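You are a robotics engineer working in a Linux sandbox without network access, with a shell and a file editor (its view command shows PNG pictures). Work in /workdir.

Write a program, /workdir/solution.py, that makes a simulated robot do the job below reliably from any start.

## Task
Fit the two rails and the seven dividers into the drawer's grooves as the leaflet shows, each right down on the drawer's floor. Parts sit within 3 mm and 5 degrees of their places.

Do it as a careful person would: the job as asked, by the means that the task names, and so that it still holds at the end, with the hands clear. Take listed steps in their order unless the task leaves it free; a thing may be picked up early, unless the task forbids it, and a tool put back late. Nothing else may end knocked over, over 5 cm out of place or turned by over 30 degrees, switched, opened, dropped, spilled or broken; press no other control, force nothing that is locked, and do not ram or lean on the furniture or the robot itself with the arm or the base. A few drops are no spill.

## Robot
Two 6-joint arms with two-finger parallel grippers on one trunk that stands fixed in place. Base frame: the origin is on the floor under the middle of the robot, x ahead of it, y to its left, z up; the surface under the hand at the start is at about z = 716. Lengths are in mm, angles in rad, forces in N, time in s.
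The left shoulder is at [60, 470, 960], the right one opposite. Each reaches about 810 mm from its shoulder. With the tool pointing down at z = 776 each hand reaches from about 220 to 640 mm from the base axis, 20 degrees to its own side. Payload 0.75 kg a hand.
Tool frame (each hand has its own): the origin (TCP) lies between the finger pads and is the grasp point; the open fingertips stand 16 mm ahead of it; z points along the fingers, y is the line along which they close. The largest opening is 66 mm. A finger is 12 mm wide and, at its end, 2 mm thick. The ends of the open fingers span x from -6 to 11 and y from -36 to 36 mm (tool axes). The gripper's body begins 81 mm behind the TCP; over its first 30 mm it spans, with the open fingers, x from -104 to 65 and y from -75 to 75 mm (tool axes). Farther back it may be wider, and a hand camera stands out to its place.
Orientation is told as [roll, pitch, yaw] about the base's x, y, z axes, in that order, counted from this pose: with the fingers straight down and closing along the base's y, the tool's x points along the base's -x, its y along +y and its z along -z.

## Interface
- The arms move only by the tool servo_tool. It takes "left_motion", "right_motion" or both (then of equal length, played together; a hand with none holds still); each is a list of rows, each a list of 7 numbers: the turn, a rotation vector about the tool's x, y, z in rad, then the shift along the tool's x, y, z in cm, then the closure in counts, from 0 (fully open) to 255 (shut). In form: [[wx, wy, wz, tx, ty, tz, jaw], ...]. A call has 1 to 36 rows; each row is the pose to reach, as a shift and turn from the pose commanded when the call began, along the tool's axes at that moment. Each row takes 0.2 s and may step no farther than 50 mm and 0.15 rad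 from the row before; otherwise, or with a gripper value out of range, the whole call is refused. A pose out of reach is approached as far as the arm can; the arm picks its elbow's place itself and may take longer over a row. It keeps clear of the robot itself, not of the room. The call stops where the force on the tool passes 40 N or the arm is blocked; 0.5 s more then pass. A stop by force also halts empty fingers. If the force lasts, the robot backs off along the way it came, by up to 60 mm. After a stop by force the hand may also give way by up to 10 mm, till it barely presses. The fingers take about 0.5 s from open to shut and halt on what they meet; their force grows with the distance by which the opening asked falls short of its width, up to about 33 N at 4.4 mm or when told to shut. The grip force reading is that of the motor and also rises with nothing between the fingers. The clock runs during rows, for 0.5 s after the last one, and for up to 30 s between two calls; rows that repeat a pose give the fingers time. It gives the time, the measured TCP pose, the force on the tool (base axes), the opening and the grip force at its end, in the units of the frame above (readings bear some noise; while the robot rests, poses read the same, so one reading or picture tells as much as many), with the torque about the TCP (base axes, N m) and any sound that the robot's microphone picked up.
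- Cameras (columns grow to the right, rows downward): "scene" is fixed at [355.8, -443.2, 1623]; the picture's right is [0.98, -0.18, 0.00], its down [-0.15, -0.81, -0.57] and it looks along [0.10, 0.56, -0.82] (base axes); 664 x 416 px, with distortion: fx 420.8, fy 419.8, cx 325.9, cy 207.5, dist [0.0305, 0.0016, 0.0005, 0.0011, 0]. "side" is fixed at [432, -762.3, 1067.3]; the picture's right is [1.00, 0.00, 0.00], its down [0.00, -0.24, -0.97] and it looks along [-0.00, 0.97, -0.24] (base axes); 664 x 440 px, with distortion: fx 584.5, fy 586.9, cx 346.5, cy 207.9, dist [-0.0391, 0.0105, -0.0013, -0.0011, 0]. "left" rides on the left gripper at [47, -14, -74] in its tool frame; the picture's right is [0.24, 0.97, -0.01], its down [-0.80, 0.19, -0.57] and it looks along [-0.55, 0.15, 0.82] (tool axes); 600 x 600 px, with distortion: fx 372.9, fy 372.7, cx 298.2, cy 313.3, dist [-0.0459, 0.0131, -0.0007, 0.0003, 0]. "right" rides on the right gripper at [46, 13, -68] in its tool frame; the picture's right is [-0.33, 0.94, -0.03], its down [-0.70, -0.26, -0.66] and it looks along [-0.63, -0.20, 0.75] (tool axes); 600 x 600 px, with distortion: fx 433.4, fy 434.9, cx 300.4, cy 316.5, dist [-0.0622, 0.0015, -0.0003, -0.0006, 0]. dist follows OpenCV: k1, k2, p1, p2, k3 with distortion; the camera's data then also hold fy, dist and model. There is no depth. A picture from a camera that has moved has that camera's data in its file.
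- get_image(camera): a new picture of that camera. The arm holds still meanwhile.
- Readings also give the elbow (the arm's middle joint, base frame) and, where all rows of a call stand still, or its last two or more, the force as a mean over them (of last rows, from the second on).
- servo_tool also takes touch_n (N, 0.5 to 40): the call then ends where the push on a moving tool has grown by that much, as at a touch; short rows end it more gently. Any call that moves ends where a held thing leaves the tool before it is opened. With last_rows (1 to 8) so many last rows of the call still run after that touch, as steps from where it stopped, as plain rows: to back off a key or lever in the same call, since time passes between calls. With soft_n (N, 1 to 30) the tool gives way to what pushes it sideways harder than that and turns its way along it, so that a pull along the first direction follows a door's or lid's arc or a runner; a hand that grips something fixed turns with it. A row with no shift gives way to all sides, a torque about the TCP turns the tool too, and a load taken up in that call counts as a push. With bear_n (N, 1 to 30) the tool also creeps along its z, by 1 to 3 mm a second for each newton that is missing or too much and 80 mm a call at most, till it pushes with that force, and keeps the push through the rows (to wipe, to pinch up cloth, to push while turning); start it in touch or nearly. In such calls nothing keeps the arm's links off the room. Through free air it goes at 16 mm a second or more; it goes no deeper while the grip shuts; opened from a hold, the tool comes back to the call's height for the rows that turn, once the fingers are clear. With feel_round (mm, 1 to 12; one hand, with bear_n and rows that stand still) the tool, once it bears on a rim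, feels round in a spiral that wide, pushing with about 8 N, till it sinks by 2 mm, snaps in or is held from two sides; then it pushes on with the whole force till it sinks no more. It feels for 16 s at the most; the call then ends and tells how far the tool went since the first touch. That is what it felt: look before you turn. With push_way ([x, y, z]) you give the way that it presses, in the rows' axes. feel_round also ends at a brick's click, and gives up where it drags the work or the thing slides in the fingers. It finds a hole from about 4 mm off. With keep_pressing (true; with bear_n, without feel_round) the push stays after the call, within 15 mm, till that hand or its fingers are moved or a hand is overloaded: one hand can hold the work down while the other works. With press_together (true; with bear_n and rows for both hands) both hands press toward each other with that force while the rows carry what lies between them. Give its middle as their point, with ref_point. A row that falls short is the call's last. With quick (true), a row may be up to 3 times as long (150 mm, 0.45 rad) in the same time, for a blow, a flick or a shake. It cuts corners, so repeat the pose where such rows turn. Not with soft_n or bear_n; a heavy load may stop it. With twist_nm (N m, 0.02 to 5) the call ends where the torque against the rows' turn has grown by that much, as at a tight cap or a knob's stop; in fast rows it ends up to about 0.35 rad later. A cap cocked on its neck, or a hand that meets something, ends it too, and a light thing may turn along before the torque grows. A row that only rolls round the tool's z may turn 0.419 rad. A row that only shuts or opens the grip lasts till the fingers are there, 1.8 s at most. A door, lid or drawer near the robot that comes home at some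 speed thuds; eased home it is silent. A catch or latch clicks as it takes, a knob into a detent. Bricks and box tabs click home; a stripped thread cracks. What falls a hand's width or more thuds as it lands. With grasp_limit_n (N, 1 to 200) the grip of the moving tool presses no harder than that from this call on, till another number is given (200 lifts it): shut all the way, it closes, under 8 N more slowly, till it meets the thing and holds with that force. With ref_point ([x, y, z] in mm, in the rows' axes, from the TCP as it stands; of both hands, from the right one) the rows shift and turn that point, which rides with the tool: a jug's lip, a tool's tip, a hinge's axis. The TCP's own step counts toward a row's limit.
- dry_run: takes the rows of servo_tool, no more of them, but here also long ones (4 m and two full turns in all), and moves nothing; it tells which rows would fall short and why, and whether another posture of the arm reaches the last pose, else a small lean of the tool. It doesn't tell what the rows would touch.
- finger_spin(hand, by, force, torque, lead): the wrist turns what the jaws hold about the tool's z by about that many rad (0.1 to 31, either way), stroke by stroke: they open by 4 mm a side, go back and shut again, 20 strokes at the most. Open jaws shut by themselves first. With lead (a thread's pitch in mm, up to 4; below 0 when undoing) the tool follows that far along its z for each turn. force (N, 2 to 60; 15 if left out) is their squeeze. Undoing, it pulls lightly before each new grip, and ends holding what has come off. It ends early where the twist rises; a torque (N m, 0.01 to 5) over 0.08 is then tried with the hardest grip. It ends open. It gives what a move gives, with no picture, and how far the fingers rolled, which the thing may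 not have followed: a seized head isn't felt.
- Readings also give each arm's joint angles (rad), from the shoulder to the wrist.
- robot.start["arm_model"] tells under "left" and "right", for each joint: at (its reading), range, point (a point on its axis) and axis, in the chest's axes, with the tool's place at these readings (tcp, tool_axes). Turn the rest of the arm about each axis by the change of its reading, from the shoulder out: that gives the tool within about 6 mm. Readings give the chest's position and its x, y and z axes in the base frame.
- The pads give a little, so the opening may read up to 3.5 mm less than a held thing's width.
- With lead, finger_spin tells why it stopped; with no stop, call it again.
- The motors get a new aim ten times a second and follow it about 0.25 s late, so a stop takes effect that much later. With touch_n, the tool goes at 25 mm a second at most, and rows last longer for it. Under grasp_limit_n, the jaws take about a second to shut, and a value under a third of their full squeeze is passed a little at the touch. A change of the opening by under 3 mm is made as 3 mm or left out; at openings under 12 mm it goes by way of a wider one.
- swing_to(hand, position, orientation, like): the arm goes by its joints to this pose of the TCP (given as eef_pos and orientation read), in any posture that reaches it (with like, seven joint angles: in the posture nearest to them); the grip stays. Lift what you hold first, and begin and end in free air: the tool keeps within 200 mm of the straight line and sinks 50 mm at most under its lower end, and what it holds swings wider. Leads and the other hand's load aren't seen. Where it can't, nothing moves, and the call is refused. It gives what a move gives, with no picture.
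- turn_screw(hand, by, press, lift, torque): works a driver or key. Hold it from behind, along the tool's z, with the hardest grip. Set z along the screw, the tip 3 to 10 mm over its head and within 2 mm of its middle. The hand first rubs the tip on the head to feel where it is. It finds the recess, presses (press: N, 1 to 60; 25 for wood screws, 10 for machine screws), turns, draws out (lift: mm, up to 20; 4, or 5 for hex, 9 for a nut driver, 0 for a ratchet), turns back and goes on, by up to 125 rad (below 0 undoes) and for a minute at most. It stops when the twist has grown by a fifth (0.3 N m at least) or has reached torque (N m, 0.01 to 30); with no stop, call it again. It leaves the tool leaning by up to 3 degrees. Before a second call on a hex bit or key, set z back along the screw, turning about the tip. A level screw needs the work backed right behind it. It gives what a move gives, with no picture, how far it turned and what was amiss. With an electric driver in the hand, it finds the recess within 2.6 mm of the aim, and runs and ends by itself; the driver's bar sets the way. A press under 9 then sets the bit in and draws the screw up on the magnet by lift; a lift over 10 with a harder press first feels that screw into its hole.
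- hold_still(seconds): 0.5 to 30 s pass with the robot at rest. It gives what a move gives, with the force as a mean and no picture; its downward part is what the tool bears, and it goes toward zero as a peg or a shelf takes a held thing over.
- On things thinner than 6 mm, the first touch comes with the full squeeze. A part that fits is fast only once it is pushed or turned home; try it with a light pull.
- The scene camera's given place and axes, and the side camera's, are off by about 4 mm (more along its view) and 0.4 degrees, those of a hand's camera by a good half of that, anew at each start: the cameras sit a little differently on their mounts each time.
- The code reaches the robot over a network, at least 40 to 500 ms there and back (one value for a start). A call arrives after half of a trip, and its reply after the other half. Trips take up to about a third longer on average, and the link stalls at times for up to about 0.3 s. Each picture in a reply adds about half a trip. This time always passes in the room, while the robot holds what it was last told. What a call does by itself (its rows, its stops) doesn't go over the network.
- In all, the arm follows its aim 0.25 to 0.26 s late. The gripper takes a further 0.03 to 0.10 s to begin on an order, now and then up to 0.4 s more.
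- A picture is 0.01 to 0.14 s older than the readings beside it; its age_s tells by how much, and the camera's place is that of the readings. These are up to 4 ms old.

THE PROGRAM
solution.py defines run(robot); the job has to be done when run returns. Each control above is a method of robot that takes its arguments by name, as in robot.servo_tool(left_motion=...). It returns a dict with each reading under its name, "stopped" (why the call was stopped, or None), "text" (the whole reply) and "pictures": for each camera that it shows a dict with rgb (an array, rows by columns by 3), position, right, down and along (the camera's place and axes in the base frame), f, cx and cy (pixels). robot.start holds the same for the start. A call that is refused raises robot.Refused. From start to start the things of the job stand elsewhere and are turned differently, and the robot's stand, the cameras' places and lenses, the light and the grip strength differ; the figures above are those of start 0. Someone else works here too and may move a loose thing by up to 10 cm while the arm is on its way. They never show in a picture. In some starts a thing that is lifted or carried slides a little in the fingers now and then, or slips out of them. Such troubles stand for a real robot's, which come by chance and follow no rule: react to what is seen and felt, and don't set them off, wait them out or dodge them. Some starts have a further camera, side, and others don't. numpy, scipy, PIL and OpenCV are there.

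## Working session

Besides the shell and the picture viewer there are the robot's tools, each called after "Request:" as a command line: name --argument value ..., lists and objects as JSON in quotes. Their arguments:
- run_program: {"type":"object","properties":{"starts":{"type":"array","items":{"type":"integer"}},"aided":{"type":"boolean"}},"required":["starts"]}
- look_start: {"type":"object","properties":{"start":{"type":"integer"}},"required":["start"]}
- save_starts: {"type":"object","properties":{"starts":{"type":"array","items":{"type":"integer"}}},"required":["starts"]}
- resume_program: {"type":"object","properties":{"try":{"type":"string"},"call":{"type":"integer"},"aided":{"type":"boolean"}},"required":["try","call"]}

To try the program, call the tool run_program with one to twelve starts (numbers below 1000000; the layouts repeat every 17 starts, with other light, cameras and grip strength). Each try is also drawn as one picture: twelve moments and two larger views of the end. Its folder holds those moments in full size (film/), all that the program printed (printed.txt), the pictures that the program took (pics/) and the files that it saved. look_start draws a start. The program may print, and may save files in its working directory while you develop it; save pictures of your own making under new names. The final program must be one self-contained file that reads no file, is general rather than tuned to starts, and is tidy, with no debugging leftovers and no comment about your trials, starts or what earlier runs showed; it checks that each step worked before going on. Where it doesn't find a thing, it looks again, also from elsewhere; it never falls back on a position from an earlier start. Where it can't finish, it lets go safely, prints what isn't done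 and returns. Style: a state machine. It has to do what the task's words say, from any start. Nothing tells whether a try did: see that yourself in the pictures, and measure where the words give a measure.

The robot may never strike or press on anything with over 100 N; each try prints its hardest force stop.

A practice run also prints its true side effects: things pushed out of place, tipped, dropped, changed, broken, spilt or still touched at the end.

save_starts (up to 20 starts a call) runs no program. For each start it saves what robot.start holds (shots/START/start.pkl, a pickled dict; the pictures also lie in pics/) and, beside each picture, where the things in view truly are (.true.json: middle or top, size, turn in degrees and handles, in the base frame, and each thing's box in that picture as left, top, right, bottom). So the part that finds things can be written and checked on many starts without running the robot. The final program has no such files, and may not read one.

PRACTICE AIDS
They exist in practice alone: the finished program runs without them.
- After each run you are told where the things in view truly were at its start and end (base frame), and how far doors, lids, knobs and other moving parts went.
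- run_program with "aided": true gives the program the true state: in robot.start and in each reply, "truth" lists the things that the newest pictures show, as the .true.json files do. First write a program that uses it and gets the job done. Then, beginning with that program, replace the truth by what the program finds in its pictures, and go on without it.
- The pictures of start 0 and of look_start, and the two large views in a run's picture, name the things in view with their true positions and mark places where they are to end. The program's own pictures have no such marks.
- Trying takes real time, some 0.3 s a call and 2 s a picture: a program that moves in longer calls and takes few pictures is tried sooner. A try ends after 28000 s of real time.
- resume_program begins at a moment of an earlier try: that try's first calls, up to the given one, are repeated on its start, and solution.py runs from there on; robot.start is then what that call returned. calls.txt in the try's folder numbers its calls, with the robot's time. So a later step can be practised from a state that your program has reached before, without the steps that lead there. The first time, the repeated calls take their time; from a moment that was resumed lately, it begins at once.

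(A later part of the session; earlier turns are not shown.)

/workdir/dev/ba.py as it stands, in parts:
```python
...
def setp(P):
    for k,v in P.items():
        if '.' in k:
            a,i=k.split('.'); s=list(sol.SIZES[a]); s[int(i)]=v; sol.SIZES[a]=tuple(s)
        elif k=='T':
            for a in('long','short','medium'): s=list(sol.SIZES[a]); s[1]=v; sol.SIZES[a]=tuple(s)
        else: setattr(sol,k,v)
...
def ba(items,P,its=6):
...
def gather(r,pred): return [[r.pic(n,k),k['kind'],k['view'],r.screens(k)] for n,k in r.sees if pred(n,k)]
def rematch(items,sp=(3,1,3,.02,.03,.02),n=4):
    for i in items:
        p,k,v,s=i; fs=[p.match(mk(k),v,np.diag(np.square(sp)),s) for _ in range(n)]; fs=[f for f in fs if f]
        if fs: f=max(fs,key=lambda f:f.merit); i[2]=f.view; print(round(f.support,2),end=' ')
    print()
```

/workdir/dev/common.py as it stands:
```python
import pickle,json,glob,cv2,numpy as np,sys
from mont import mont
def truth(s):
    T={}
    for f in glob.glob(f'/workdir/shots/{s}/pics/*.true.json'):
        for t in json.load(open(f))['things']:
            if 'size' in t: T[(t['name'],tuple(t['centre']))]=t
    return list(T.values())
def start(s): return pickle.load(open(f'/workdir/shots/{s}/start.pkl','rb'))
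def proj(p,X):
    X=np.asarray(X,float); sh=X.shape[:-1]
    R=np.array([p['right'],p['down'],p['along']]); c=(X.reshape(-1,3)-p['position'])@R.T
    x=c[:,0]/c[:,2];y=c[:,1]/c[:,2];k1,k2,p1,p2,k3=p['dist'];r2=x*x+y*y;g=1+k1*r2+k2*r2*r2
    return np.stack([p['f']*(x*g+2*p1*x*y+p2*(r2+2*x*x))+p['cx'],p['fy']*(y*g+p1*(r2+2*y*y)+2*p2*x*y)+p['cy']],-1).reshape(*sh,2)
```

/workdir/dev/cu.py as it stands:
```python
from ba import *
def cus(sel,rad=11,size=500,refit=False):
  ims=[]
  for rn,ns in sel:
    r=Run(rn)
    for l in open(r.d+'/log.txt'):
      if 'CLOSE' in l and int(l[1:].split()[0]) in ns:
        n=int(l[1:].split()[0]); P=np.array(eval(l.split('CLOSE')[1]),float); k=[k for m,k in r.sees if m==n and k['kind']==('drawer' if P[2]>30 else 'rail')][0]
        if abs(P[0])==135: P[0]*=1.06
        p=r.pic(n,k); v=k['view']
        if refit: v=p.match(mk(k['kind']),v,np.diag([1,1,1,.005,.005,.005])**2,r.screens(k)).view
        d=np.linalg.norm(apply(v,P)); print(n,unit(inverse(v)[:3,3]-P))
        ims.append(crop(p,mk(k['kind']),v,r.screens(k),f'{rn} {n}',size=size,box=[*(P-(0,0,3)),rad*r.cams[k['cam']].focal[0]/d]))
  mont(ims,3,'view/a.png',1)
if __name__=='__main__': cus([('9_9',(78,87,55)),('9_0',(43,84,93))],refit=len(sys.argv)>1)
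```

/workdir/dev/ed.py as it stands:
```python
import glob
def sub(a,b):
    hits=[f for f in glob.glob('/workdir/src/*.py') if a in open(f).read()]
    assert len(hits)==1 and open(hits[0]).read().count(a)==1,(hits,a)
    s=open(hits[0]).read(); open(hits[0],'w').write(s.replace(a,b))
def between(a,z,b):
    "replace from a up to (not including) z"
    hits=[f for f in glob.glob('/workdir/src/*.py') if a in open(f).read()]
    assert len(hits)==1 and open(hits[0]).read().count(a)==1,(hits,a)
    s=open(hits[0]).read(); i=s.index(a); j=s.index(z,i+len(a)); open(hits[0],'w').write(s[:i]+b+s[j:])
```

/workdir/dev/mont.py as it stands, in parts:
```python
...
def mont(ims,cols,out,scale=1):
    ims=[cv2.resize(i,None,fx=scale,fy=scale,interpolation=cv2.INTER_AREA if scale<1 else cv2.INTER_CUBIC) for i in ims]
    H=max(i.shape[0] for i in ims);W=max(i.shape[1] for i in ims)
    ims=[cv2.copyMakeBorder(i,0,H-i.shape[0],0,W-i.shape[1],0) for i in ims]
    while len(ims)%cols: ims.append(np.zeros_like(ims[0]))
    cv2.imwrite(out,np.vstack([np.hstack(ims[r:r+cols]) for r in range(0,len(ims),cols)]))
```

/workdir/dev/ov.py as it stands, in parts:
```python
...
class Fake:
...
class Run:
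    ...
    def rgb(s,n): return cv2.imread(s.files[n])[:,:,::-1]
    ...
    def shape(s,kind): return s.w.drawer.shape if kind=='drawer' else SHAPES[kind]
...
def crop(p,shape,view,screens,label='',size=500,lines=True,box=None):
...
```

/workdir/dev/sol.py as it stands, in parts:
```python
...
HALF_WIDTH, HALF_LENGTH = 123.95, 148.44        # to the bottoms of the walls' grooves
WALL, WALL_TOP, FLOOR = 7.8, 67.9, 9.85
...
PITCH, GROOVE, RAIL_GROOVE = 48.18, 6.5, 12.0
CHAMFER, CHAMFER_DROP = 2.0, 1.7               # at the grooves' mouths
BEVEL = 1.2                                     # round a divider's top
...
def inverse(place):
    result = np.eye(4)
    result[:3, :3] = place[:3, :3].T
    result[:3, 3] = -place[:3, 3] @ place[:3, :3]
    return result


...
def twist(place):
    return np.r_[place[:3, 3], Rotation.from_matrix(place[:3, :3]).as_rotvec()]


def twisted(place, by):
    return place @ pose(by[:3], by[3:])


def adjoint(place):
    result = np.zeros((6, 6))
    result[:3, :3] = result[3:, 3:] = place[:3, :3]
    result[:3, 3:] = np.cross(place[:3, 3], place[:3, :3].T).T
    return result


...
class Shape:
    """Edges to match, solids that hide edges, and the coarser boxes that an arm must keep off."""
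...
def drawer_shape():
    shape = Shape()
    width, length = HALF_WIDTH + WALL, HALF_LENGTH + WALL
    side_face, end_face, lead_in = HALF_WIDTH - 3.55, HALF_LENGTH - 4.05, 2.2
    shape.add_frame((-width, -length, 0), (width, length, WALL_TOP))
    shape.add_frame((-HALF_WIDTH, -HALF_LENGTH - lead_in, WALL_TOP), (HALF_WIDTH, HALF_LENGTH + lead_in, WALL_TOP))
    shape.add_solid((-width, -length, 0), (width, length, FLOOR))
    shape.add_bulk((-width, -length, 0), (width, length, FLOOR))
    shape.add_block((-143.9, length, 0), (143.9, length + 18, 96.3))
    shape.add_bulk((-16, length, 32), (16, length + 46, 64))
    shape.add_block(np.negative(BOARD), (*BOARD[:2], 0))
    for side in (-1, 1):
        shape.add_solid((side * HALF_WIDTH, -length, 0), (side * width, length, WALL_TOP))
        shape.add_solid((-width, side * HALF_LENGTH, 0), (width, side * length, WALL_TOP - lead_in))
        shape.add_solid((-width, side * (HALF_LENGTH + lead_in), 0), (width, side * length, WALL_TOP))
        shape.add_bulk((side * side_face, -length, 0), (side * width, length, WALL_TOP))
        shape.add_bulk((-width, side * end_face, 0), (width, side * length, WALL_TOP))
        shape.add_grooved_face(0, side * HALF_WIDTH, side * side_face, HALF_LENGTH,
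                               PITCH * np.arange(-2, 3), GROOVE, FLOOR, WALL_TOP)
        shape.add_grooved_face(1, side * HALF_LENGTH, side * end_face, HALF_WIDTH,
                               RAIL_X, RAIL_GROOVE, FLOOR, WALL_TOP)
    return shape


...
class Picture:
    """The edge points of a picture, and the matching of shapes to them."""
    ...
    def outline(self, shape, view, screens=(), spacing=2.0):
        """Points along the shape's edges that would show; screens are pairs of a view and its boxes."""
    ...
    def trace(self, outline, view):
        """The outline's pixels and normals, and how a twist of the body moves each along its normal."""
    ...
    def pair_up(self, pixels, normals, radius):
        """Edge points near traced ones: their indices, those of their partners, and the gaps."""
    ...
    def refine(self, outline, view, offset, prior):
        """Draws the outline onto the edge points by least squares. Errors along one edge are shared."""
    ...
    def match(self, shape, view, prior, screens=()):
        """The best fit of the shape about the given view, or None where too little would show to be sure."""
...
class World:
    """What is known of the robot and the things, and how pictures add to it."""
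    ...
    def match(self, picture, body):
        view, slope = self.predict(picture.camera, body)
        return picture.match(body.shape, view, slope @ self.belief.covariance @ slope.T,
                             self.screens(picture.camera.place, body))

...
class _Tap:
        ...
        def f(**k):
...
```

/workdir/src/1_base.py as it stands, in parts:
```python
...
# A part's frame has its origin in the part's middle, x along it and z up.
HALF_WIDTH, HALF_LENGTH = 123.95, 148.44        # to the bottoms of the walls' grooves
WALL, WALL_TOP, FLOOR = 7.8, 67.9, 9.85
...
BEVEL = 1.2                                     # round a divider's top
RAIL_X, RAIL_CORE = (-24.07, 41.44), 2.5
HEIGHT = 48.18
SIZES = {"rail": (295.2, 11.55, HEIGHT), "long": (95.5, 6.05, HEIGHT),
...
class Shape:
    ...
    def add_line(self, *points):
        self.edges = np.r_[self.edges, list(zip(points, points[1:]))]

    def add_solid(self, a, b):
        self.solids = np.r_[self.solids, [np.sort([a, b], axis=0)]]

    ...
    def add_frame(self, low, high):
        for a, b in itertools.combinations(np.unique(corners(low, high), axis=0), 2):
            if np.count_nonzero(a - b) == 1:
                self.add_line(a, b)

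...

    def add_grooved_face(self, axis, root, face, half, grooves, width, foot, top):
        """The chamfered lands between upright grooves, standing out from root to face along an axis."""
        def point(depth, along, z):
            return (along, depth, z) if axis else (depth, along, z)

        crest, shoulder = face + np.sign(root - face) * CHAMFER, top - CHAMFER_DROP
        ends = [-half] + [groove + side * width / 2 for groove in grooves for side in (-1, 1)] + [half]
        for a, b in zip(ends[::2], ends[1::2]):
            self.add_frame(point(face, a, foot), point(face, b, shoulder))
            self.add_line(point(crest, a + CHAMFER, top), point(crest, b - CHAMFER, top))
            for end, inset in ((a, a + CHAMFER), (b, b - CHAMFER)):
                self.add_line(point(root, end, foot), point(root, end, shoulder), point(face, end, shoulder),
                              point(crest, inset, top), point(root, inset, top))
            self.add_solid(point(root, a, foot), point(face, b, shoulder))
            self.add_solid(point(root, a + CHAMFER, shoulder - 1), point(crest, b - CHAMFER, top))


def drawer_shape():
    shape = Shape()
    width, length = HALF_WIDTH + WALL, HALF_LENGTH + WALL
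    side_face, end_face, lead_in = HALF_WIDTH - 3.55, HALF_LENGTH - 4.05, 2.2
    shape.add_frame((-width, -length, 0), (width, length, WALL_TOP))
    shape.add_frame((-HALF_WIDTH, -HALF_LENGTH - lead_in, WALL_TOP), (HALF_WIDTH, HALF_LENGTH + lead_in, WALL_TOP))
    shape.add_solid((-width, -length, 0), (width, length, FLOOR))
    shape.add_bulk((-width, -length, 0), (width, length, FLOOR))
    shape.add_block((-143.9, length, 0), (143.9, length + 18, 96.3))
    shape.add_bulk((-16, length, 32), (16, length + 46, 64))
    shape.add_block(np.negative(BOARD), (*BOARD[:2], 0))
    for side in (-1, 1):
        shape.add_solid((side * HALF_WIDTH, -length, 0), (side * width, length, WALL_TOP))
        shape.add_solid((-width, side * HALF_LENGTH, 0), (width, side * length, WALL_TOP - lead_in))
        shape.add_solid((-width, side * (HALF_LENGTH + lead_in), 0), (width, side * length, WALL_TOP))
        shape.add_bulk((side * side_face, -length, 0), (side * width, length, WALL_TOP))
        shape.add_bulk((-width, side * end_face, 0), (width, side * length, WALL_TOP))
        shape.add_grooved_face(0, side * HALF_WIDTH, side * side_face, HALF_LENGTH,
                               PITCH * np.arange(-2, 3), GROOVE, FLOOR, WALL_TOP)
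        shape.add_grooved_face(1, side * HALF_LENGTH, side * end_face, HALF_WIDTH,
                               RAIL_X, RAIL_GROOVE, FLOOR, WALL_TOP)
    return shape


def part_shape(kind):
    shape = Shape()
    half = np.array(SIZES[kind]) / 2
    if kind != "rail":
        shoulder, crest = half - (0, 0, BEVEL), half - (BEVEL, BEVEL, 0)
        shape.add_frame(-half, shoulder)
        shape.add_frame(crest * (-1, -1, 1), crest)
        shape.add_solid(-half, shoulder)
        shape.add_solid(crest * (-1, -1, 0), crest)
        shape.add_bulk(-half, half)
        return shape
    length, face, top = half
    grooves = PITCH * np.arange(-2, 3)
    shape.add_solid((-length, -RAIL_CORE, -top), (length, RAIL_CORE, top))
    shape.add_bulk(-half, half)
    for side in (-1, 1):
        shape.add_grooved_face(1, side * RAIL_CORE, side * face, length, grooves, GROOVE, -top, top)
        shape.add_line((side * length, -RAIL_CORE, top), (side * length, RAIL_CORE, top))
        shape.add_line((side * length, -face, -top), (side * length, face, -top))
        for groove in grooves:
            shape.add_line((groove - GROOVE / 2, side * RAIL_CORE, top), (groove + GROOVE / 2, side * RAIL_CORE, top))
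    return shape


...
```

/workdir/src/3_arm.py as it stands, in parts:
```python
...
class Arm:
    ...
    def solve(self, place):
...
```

View /workdir/view/a.png

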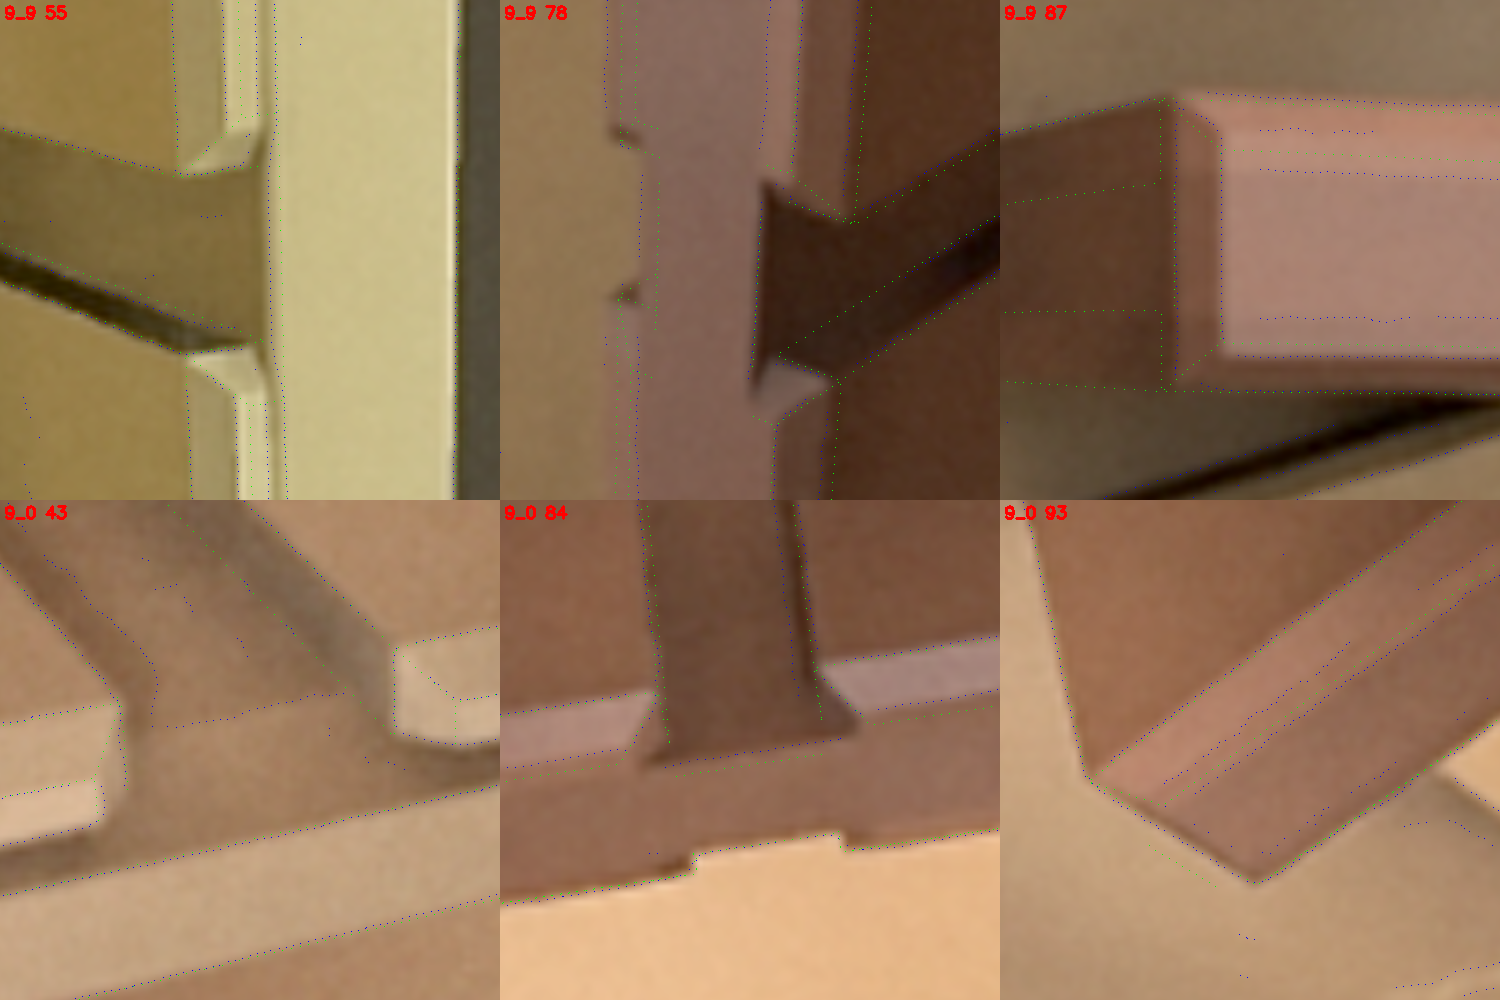

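```bash
cd /workdir && ./py - <<'E'
from ed import *
sub('''    side_face, end_face, lead_in = HALF_WIDTH - 3.55, HALF_LENGTH - 4.05, 2.2
''','''    side_face, end_face = HALF_WIDTH - GROOVE_DEPTH, HALF_LENGTH - RAIL_GROOVE_DEPTH
''')
sub('''(-HALF_WIDTH, -HALF_LENGTH - lead_in, WALL_TOP), (HALF_WIDTH, HALF_LENGTH + lead_in, WALL_TOP)''','''(-HALF_WIDTH - EDGE, -HALF_LENGTH - RAMP, WALL_TOP), (HALF_WIDTH + EDGE, HALF_LENGTH + RAMP, WALL_TOP)''')
sub('WALL_TOP - lead_in))','WALL_TOP - RAMP_DROP))')
sub('(HALF_LENGTH + lead_in)','(HALF_LENGTH + RAMP)')
sub('''CHAMFER, CHAMFER_DROP = 2.0''','''GROOVE_DEPTH, RAIL_GROOVE_DEPTH = 3.55, 4.05
RAMP, RAMP_DROP, EDGE = 2.2, 7.0, 0.2           # at the top of the end walls
CHAMFER, CHAMFER_DROP = 2.0''')
E
./build; rm -f view/a.png; ./py - <<'E'
from cu import *
R=[Run('9_9'),Run('9_0')]
for r in R:
    it=gather(r,lambda n,k:k['kind']=='drawer' and k['cam']!='scene')
    P=dict(CHAMFER=1.8,CHAMFER_DROP=1.8,GROOVE=6.5,RAIL_GROOVE=12,GROOVE_DEPTH=3.55,RAIL_GROOVE_DEPTH=4.05,RAMP=2.2,EDGE=.2,HALF_WIDTH=123.95,HALF_LENGTH=148.44,WALL=7.8,FLOOR=9.85,WALL_TOP=67.9)
    ba(it,P,4)
for r in R:
    it=gather(r,lambda n,k:k['kind']=='rail')
    P={'CHAMFER':1.5,'CHAMFER_DROP':1.5,'GROOVE':6.5,'RAIL_CORE':2.8,'rail.1':11.55}
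    setp(P); rematch(it,(1,1,1,.005,.005,.005)); ba(it,P,4)
cus([('9_9',(78,87,83)),('9_0',(80,84,93))],refit=True)
E
```

```text
1506 solution.py
0.701 CHAMFER=1.77 CHAMFER_DROP=1.79 GROOVE=6.67 RAIL_GROOVE=12.06 GROOVE_DEPTH=3.31 RAIL_GROOVE_DEPTH=3.82 RAMP=2.49 EDGE=0.24 HALF_WIDTH=123.76 HALF_LENGTH=148.31 WALL=7.95 FLOOR=9.80 WALL_TOP=67.83
0.706 CHAMFER=1.77 CHAMFER_DROP=1.78 GROOVE=6.65 RAIL_GROOVE=12.04 GROOVE_DEPTH=3.15 RAIL_GROOVE_DEPTH=3.72 RAMP=2.59 EDGE=0.37 HALF_WIDTH=123.61 HALF_LENGTH=148.20 WALL=8.09 FLOOR=9.77 WALL_TOP=67.82
0.706 CHAMFER=1.81 CHAMFER_DROP=1.79 GROOVE=6.65 RAIL_GROOVE=12.04 GROOVE_DEPTH=3.11 RAIL_GROOVE_DEPTH=3.71 RAMP=2.63 EDGE=0.42 HALF_WIDTH=123.57 HALF_LENGTH=148.16 WALL=8.13 FLOOR=9.74 WALL_TOP=67.79
0.704 CHAMFER=1.89(0.01) CHAMFER_DROP=1.78(0.01) GROOVE=6.65(0.01) RAIL_GROOVE=12.03(0.01) GROOVE_DEPTH=3.10(0.02) RAIL_GROOVE_DEPTH=3.72(0.03) RAMP=2.64(0.03) EDGE=0.43(0.03) HALF_WIDTH=123.55(0.03) HALF_LENGTH=148.16(0.03) WALL=8.14(0.02) FLOOR=9.72(0.03) WALL_TOP=67.77(0.03)
0.673 CHAMFER=1.85 CHAMFER_DROP=1.77 GROOVE=6.59 RAIL_GROOVE=11.96 GROOVE_DEPTH=3.40 RAIL_GROOVE_DEPTH=3.83 RAMP=2.42 EDGE=0.23 HALF_WIDTH=123.86 HALF_LENGTH=148.23 WALL=7.87 FLOOR=9.81 WALL_TOP=67.80
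0.678 CHAMFER=1.89 CHAMFER_DROP=1.78 GROOVE=6.58 RAIL_GROOVE=11.95 GROOVE_DEPTH=3.33 RAIL_GROOVE_DEPTH=3.84 RAMP=2.42 EDGE=0.22 HALF_WIDTH=123.82 HALF_LENGTH=148.21 WALL=7.89 FLOOR=9.79 WALL_TOP=67.79
0.678 CHAMFER=1.98 CHAMFER_DROP=1.75 GROOVE=6.58 RAIL_GROOVE=11.94 GROOVE_DEPTH=3.28 RAIL_GROOVE_DEPTH=3.86 RAMP=2.44 EDGE=0.26 HALF_WIDTH=123.78 HALF_LENGTH=148.22 WALL=7.91 FLOOR=9.81 WALL_TOP=67.78
0.678 CHAMFER=2.06(0.01) CHAMFER_DROP=1.72(0.01) GROOVE=6.59(0.02) RAIL_GROOVE=11.94(0.02) GROOVE_DEPTH=3.21(0.03) RAIL_GROOVE_DEPTH=3.87(0.02) RAMP=2.47(0.03) EDGE=0.32(0.04) HALF_WIDTH=123.72(0.03) HALF_LENGTH=148.21(0.03) WALL=7.93(0.02) FLOOR=9.82(0.03) WALL_TOP=67.78(0.03)
0.63 0.62 0.61 0.51 0.49 0.75 
0.61 CHAMFER=1.49 CHAMFER_DROP=1.32 GROOVE=6.56 RAIL_CORE=3.02 rail.1=11.62
0.61 CHAMFER=1.50 CHAMFER_DROP=1.36 GROOVE=6.60 RAIL_CORE=2.98 rail.1=11.63
0.618 CHAMFER=1.50 CHAMFER_DROP=1.35 GROOVE=6.56 RAIL_CORE=2.98 rail.1=11.62
0.617 CHAMFER=1.50(0.02) CHAMFER_DROP=1.35(0.03) GROOVE=6.56(0.03) RAIL_CORE=2.98(0.01) rail.1=11.62(0.02)
0.69 0.71 0.57 0.73 0.84 0.58 0.67 0.73 
0.689 CHAMFER=1.45 CHAMFER_DROP=1.47 GROOVE=6.66 RAIL_CORE=2.94 rail.1=11.49
0.701 CHAMFER=1.44 CHAMFER_DROP=1.50 GROOVE=6.66 RAIL_CORE=2.91 rail.1=11.48
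0.702 CHAMFER=1.45 CHAMFER_DROP=1.48 GROOVE=6.66 RAIL_CORE=2.92 rail.1=11.49
0.701 CHAMFER=1.45(0.01) CHAMFER_DROP=1.49(0.01) GROOVE=6.66(0.02) RAIL_CORE=2.92(0.01) rail.1=11.48(0.02)
78 [ 0.42 -0.52  0.74]
83 [0.29 0.45 0.85]
87 [-0.37 -0.03  0.93]
80 [-0.66  0.55  0.5 ]
84 [-0.04 -0.73  0.68]
93 [-0.38 -0.69  0.62]
```

View /workdir/view/a.png

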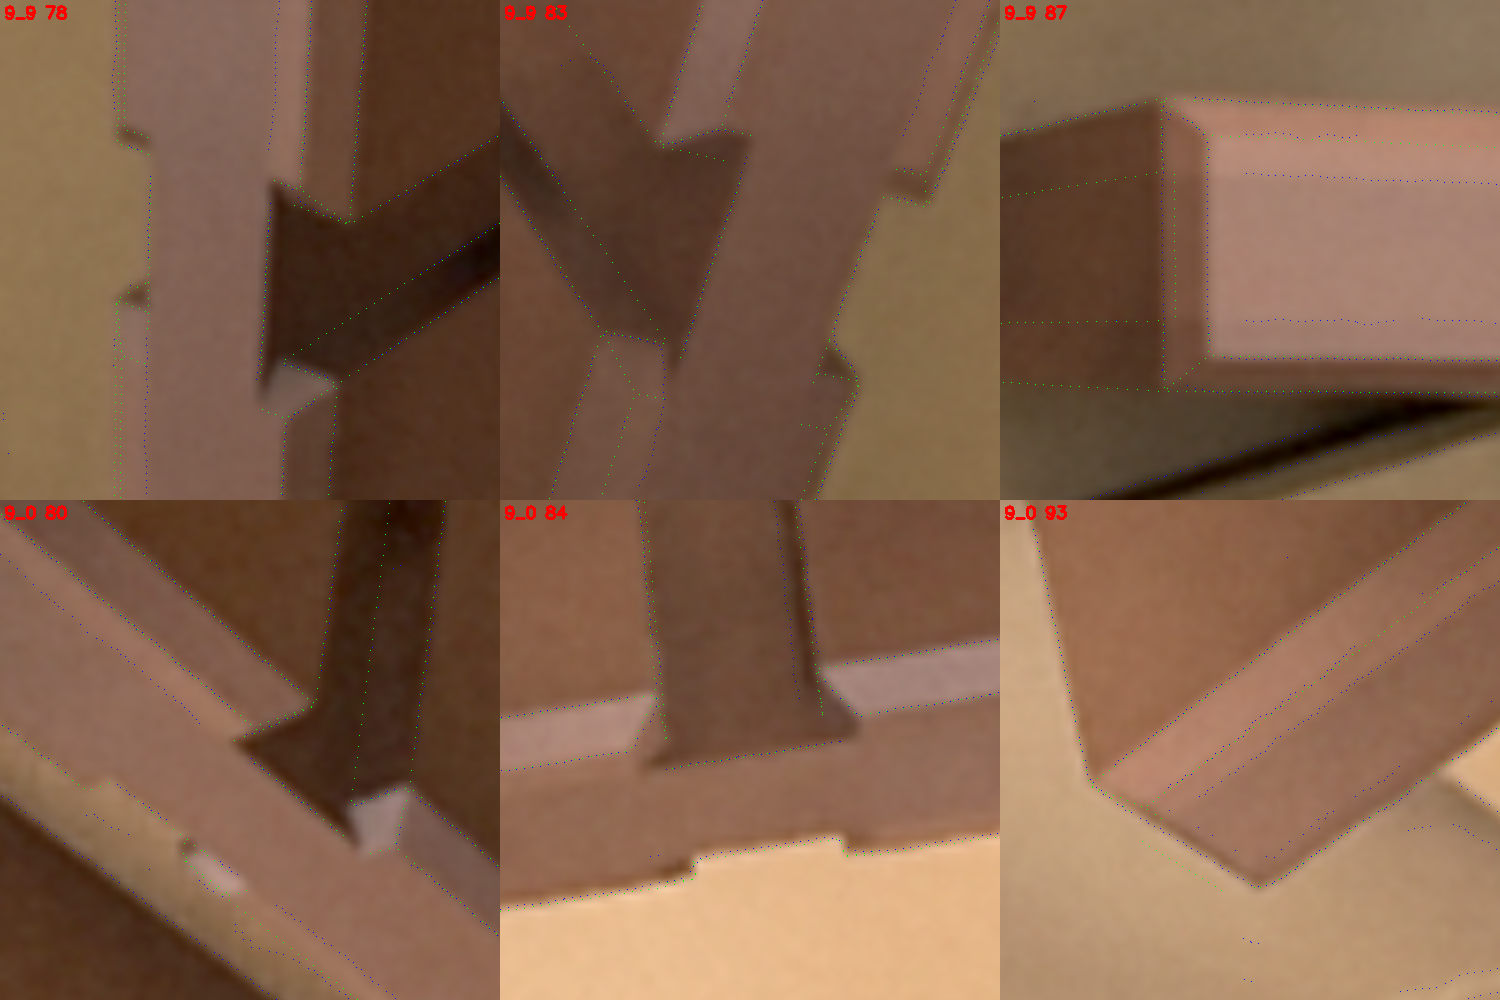

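```bash
cd /workdir && ./py - <<'E'
from ed import *
between('HALF_WIDTH, HALF_LENGTH = 123.95','HEIGHT = 48.18','''HALF_WIDTH, HALF_LENGTH = 123.3, 147.95         # to the bottoms of the walls' grooves
WALL, WALL_TOP, FLOOR = 8.3, 67.8, 9.8
BOARD = (163.5, 433.2, 13.5)                    # half width, half length, thickness
PITCH, GROOVE, RAIL_GROOVE = 48.18, 6.62, 12.05
RAIL_X, RAIL_CORE = (-24.07, 41.44), 2.98
RAMP, RAMP_DROP = 2.8, 7.0                      # the lead-in at the top of the end walls
''')
sub('HALF_WIDTH - GROOVE_DEPTH, HALF_LENGTH - RAIL_GROOVE_DEPTH','HALF_WIDTH - 2.82, HALF_LENGTH - 3.56')
sub('''    shape.add_frame((-HALF_WIDTH - EDGE, -HALF_LENGTH - RAMP, WALL_TOP), (HALF_WIDTH + EDGE, HALF_LENGTH + RAMP, WALL_TOP))
''','''    mouth = np.array([HALF_WIDTH + 0.7, HALF_LENGTH + RAMP, WALL_TOP])
    shape.add_frame(mouth * (-1, -1, 1), mouth)
''')
sub('grooves, width, foot, top):','grooves, width, foot, top, chamfer):')
import re
s=open('src/1_base.py').read()
s=s.replace('top - CHAMFER_DROP','top - chamfer').replace('CHAMFER','chamfer').replace('GROOVE, FLOOR, WALL_TOP)','GROOVE, FLOOR, WALL_TOP, 1.8)').replace('GROOVE, -top, top)','GROOVE, -top, top, 1.5)').replace('half - (0, 0, BEVEL), half - (BEVEL, BEVEL, 0)','half - (0, 0, 1.2), half - (1.2, 1.2, 0)')
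s=s.replace('''                self.add_line(point(root, end, foot), point(root, end, shoulder), point(face, end, shoulder),
                              point(crest, inset, top), point(root, inset, top))
''','''                if abs(end) < half:
                    self.add_line(point(root, end, foot), point(root, end, shoulder), point(face, end, shoulder),
                                  point(crest, inset, top), point(root, inset, top))
''').replace('''        shape.add_line((side * length, -RAIL_CORE, top), (side * length, RAIL_CORE, top))
        shape.add_line((side * length, -face, -top), (side * length, face, -top))
''','''        for inset, z in ((0, -top), (0, top - 1.5), (1.5, top)):
            shape.add_line((side * (length - inset), inset - face, z), (side * (length - inset), face - inset, z))
''').replace('shape.add_solid((-length, -RAIL_CORE, -top), (length, RAIL_CORE, top))','shape.add_solid((1.5 - length, -RAIL_CORE, -top), (length - 1.5, RAIL_CORE, top))')
open('src/1_base.py','w').write(s)
E
./build
rm -f view/a.png; ./py - <<'E'
from ov import *
r=Run('6_9'); q=Run('9_0'); g=lambda a:(255*(a[200:,:,::-1]/255)**.5).astype(np.uint8)
mont([g(r.rgb(n)) for n in(63,75,173,183)]+[g(q.rgb(n)) for n in (39,78)],3,'view/a.png',1)
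E
```

```text
1505 solution.py
```

View /workdir/view/a.png

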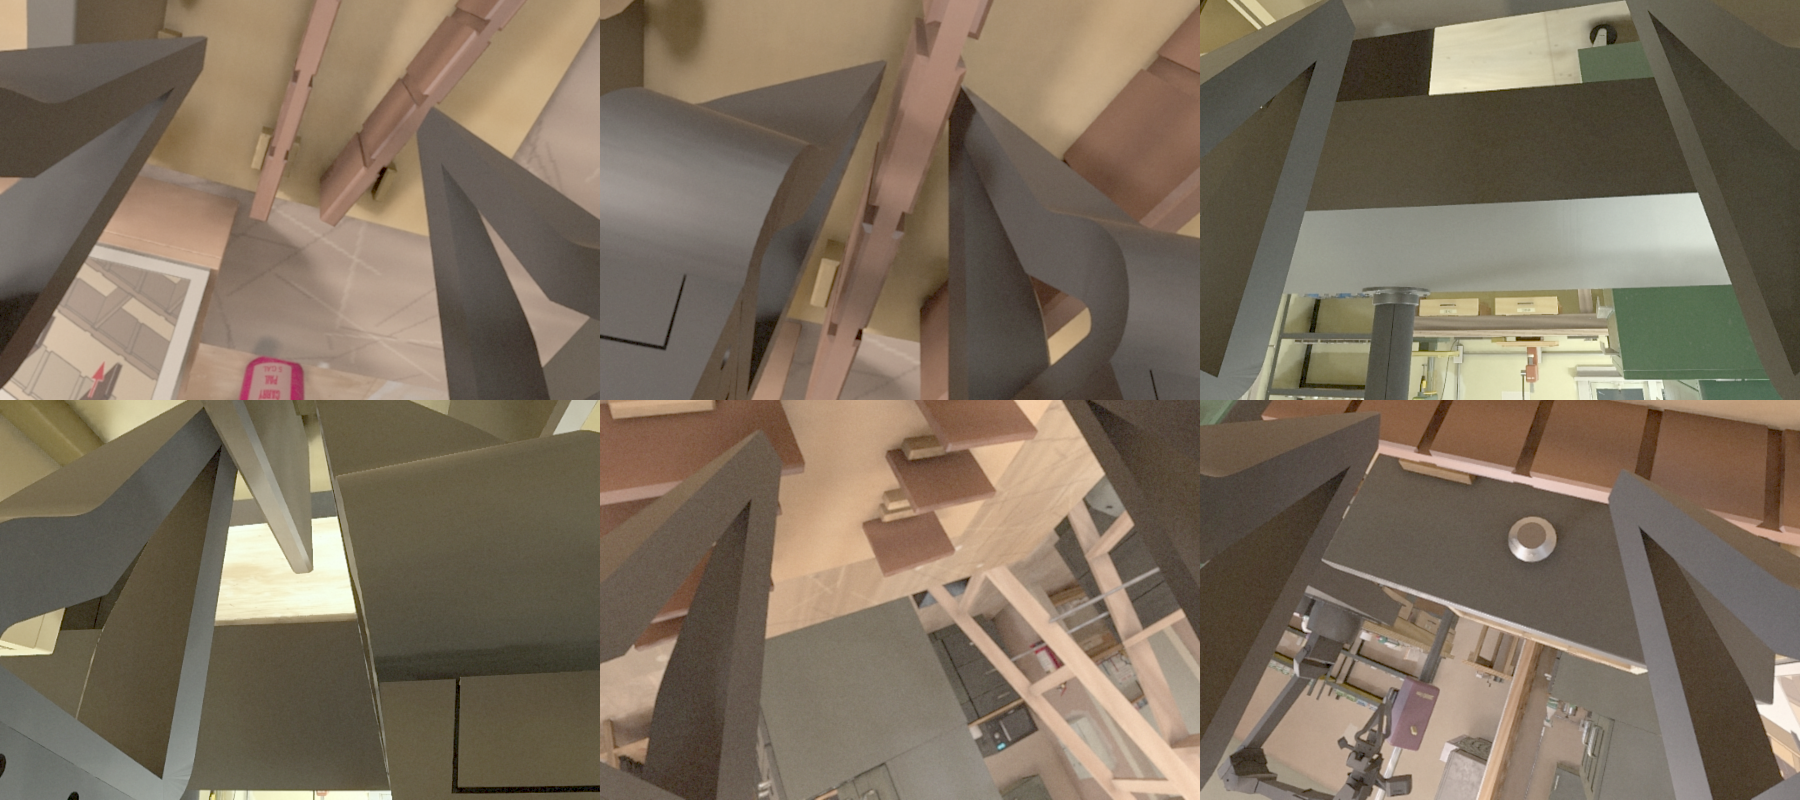

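```bash
cd /workdir && rm -f view/a.png; cat > dev/fing.py <<'E'
from ba import *
P=dict(xb0=-3.5,xb1=-16,xf0=8.5,xf1=22,zt=16,y0=0.,y1=0.,t0=2,xo1=15.5,t1=11)
def fs(P,op):
    s=Shape(); s.add_solid((0,0,-200),(1,1,-199))
    for k in(-1,1):
        y=lambda t:k*(op/2+t)
        s.add_line((P['xb1'],y(P['y1']),-40),(P['xb0'],y(P['y0']),P['zt']),(P['xf0'],y(P['y0']),P['zt']),(P['xf1'],y(P['y1']),-40))
        s.add_line((P['xf0'],y(P['t0']),P['zt']),(P['xo1'],y(P['t1']),-14))
    return s
it=[]
for s in range(20):
    st=start(s); w=World(Fake(st))
    for a in w.arms:
        rgb=st['pictures'][a.side]['rgb']; it.append([Picture(a.camera,rgb,np.zeros(rgb.shape[:2],bool)),inverse(a.camera.mount),np.zeros(6),a.opening,adjoint(a.camera.mount)])
sp=np.array([2.5,2.5,3,.005,.005,.005]); names=list(P)
for k in range(14):
    H=np.eye(len(P))*.3; g=np.zeros(len(P)); sup=[]
    for i in it:
        p,v0,off,op,Ad=i; prior=Ad@np.diag(sp**2)@Ad.T; S=fs(P,op)
        if k in(0,2,4,7,10): f=p.match(S,v0,prior*(4 if k<4 else 1)); off=twist(inverse(v0)@f.view)
        o=p.outline(S,twisted(v0,off)); f=p.refine(o,v0,off,prior); i[2]=off=twist(inverse(v0)@f.view); sup.append(f.support)
        if f.support<.25+.02*k: continue
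        px,nr,sl=p.trace(o,f.view); rad=6 if k<4 else 3 if k<8 else 1.5
        fd,pa,gaps=p.pair_up(px,nr,rad); e=o.edge[pa]; E=S.edges[e]; D=[(fs({**P,n:P[n]+.01},op).edges-S.edges)/.01 for n in names]
        sh=np.linalg.norm(o.points[pa]-E[:,0],axis=1)/np.linalg.norm(E[:,1]-E[:,0],axis=1)
        Jp=np.array([((d[e,0]*(1-sh[:,None])+d[e,1]*sh[:,None])*sl[pa,:3]).sum(1) for d in D]).T
        w=p.strength[fd]*(1-(gaps/rad)**2)**2/(.25+.2*np.bincount(o.edge)[e]); J=sl[pa]; F=np.linalg.inv(prior)
        A=J.T*w@J+F; B=J.T*w@Jp; K=np.linalg.solve(A,B)
        H+=Jp.T*w@Jp-B.T@K; g+=Jp.T@(w*gaps)-K.T@(J.T@(w*gaps)-F@off)
    for n,s in zip(names,np.linalg.solve(H,g)): P[n]+=s
    print(round(np.mean(sup),2),round(min(sup),2),' '.join(f'{n}={P[n]:.2f}' for n in names))
print(np.sqrt(np.diag(np.linalg.inv(H))))
E=np.array([np.linalg.solve(i[4],i[2]) for i in it])*(1,1,1,1e3,1e3,1e3); print(E[::2].mean(0),E[1::2].mean(0),E.std(0)); print(np.sort(sup))
mont([crop(it[j][0],fs(P,it[j][3]),twisted(it[j][1],it[j][2]),()) for j in np.argsort(sup)[[0,1,2,10,20,30]]],3,'view/a.png',1)
E
./py dev/fing.py
```

```text
0.41 0.33 xb0=-2.60 xb1=-15.13 xf0=8.87 xf1=21.52 zt=14.15 y0=0.25 y1=1.16 t0=2.06 xo1=14.95 t1=13.06
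0.4 0.17 xb0=-1.16 xb1=-17.06 xf0=9.41 xf1=20.77 zt=13.74 y0=-0.43 y1=2.82 t0=1.14 xo1=15.24 t1=12.44
0.55 0.46 xb0=-0.19 xb1=-17.83 xf0=9.51 xf1=20.53 zt=14.16 y0=-1.17 y1=3.17 t0=0.23 xo1=15.46 t1=11.60
0.66 0.48 xb0=0.04 xb1=-18.09 xf0=9.67 xf1=20.50 zt=13.79 y0=-1.35 y1=3.37 t0=0.18 xo1=15.52 t1=11.43
0.67 0.58 xb0=0.17 xb1=-18.08 xf0=9.77 xf1=20.48 zt=13.51 y0=-1.43 y1=3.39 t0=0.12 xo1=15.51 t1=11.42
0.68 0.59 xb0=0.24 xb1=-17.98 xf0=9.83 xf1=20.50 zt=13.39 y0=-1.48 y1=3.35 t0=0.07 xo1=15.54 t1=11.35
0.68 0.59 xb0=0.29 xb1=-17.90 xf0=9.88 xf1=20.53 zt=13.29 y0=-1.51 y1=3.30 t0=0.03 xo1=15.56 t1=11.27
0.68 0.59 xb0=0.34 xb1=-17.82 xf0=9.92 xf1=20.55 zt=13.20 y0=-1.54 y1=3.27 t0=-0.01 xo1=15.58 t1=11.20
0.68 0.59 xb0=0.47 xb1=-17.77 xf0=10.02 xf1=20.51 zt=12.97 y0=-1.62 y1=3.25 t0=-0.08 xo1=15.57 t1=11.24
0.67 0.59 xb0=0.55 xb1=-17.69 xf0=10.09 xf1=20.49 zt=12.82 y0=-1.68 y1=3.21 t0=-0.15 xo1=15.58 t1=11.21
0.67 0.59 xb0=0.63 xb1=-17.60 xf0=10.15 xf1=20.49 zt=12.68 y0=-1.72 y1=3.17 t0=-0.20 xo1=15.59 t1=11.15
0.67 0.59 xb0=0.69 xb1=-17.53 xf0=10.20 xf1=20.50 zt=12.58 y0=-1.76 y1=3.13 t0=-0.23 xo1=15.61 t1=11.10
0.67 0.59 xb0=0.74 xb1=-17.45 xf0=10.24 xf1=20.52 zt=12.49 y0=-1.80 y1=3.09 t0=-0.26 xo1=15.63 t1=11.04
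0.67 0.59 xb0=0.78 xb1=-17.39 xf0=10.27 xf1=20.54 zt=12.41 y0=-1.82 y1=3.06 t0=-0.28 xo1=15.65 t1=10.99
[0.58 0.84 0.51 0.41 0.96 0.35 0.43 0.39 0.42 0.78]
[-0.91 -0.4   0.39 -0.34 -0.63  0.95] [-0.47  0.35 -0.57  0.1  -0.47 -0.93] [1.46 1.16 2.34 1.18 1.18 2.29]
[0.59 0.59 0.6  0.6  0.6  0.61 0.62 0.62 0.62 0.63 0.64 0.64 0.65 0.66 0.66 0.66 0.66 0.67 0.67 0.67 0.68 0.68 0.69 0.69 0.69 0.69 0.69 0.69 0.7  0.7  0.71 0.71 0.71 0.71 0.72 0.72 0.73 0.76 0.77
 0.85]
```

View /workdir/view/a.png

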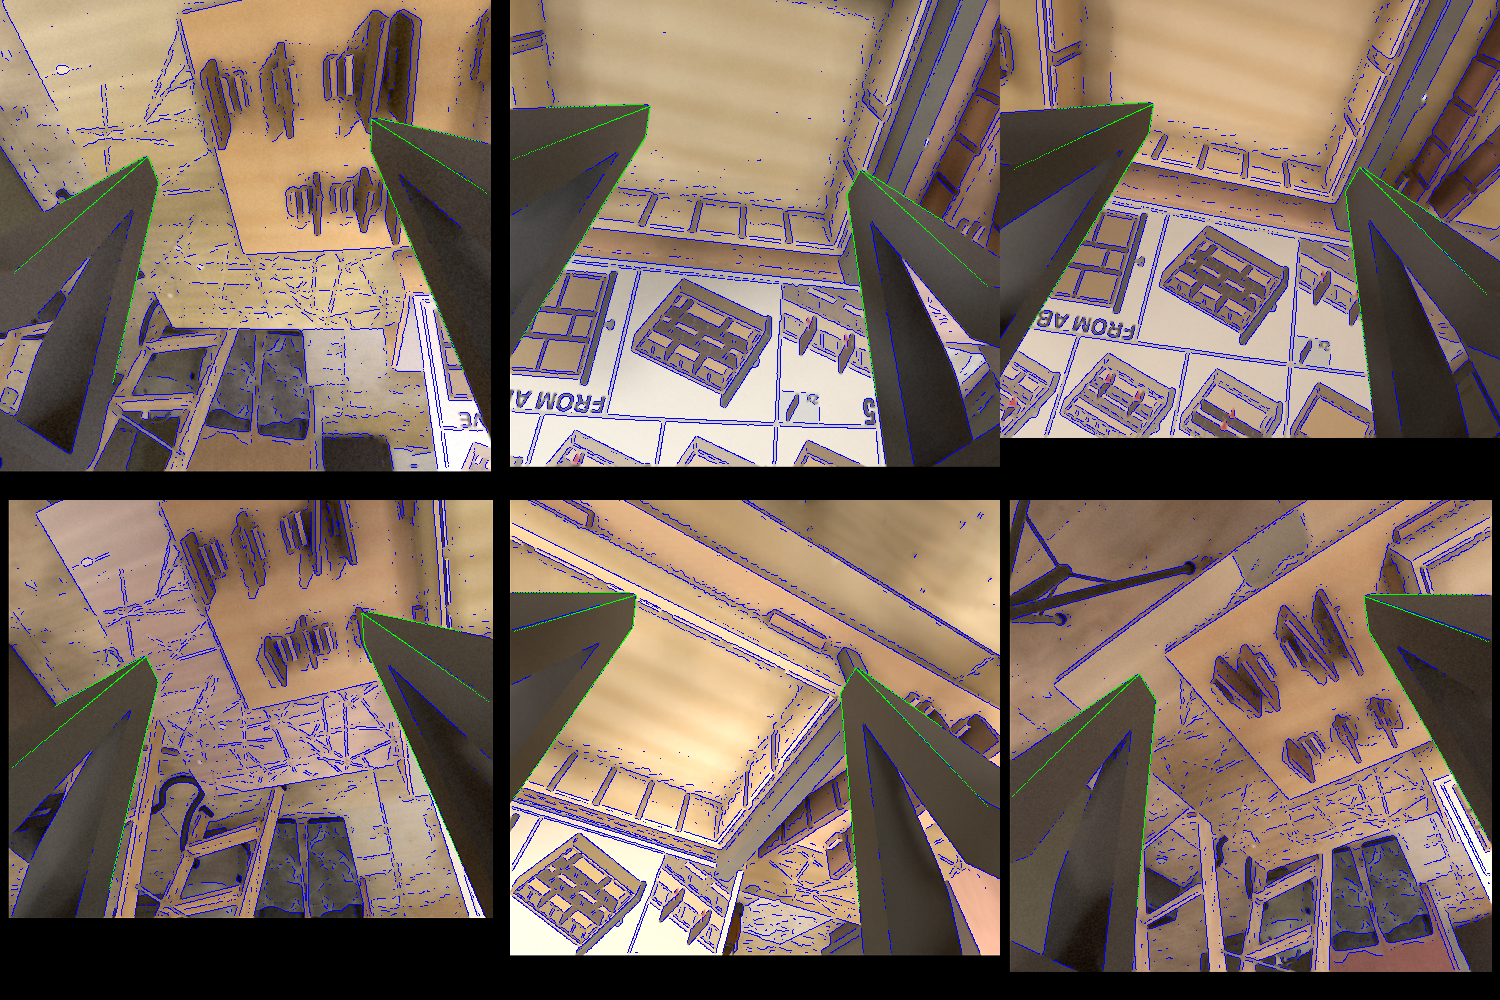

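```bash
cd /workdir && ls runs/005_start9 runs/007_start9 | head -30; ./py - <<'E'
import pickle,glob
for f in glob.glob('runs/005_start9/*.pkl'):
    L=pickle.load(open(f,'rb')); print(f,type(L),len(L)); x=L[-1] if isinstance(L,list) else L; print(type(x), [k for k in x][:20] if isinstance(x,dict) else [type(y) for y in x])
E
grep -n -i 'jaw\|grip' runs/005_start9/solution.py | head -20
```

```text
runs/005_start9:
calls.txt
film
film.png
log.pkl
pics
printed.txt
solution.py

runs/007_start9:
calls.txt
film
film.png
n.pkl
pics
printed.txt
solution.py
runs/005_start9/log.pkl <class 'list'> 64
<class 'tuple'> [<class 'str'>, <class 'str'>, <class 'dict'>, <class 'dict'>]
10:        s.jaw={'left':0,'right':0}
12:    def move(s,h,p,o=None,jaw=None,step=30,hold=0,**kw):
14:        if jaw is not None: s.jaw[h]=jaw
17:        rows=[[*(w*k/n),*(d*k/n/10),s.jaw[h]] for k in range(1,n+1)]
24:        print(h,'cmd',np.round(p,1),np.round(R2rpy(R),3),'err',np.round(m-p,1),np.round(Rot.from_matrix(Rm@R.T).as_rotvec(),3),'F',s.last[h+'_ft_force'],'w',s.last[h+'_grip_width'],'stop',s.last['stopped'],'t',s.last['time'],'pics',list(s.last.get('pictures',{})),round(time.time()-t,1))
83:            b.move(h,b.cmd[h][0],jaw=j,hold=2); b.snap(h,'jaw')
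```

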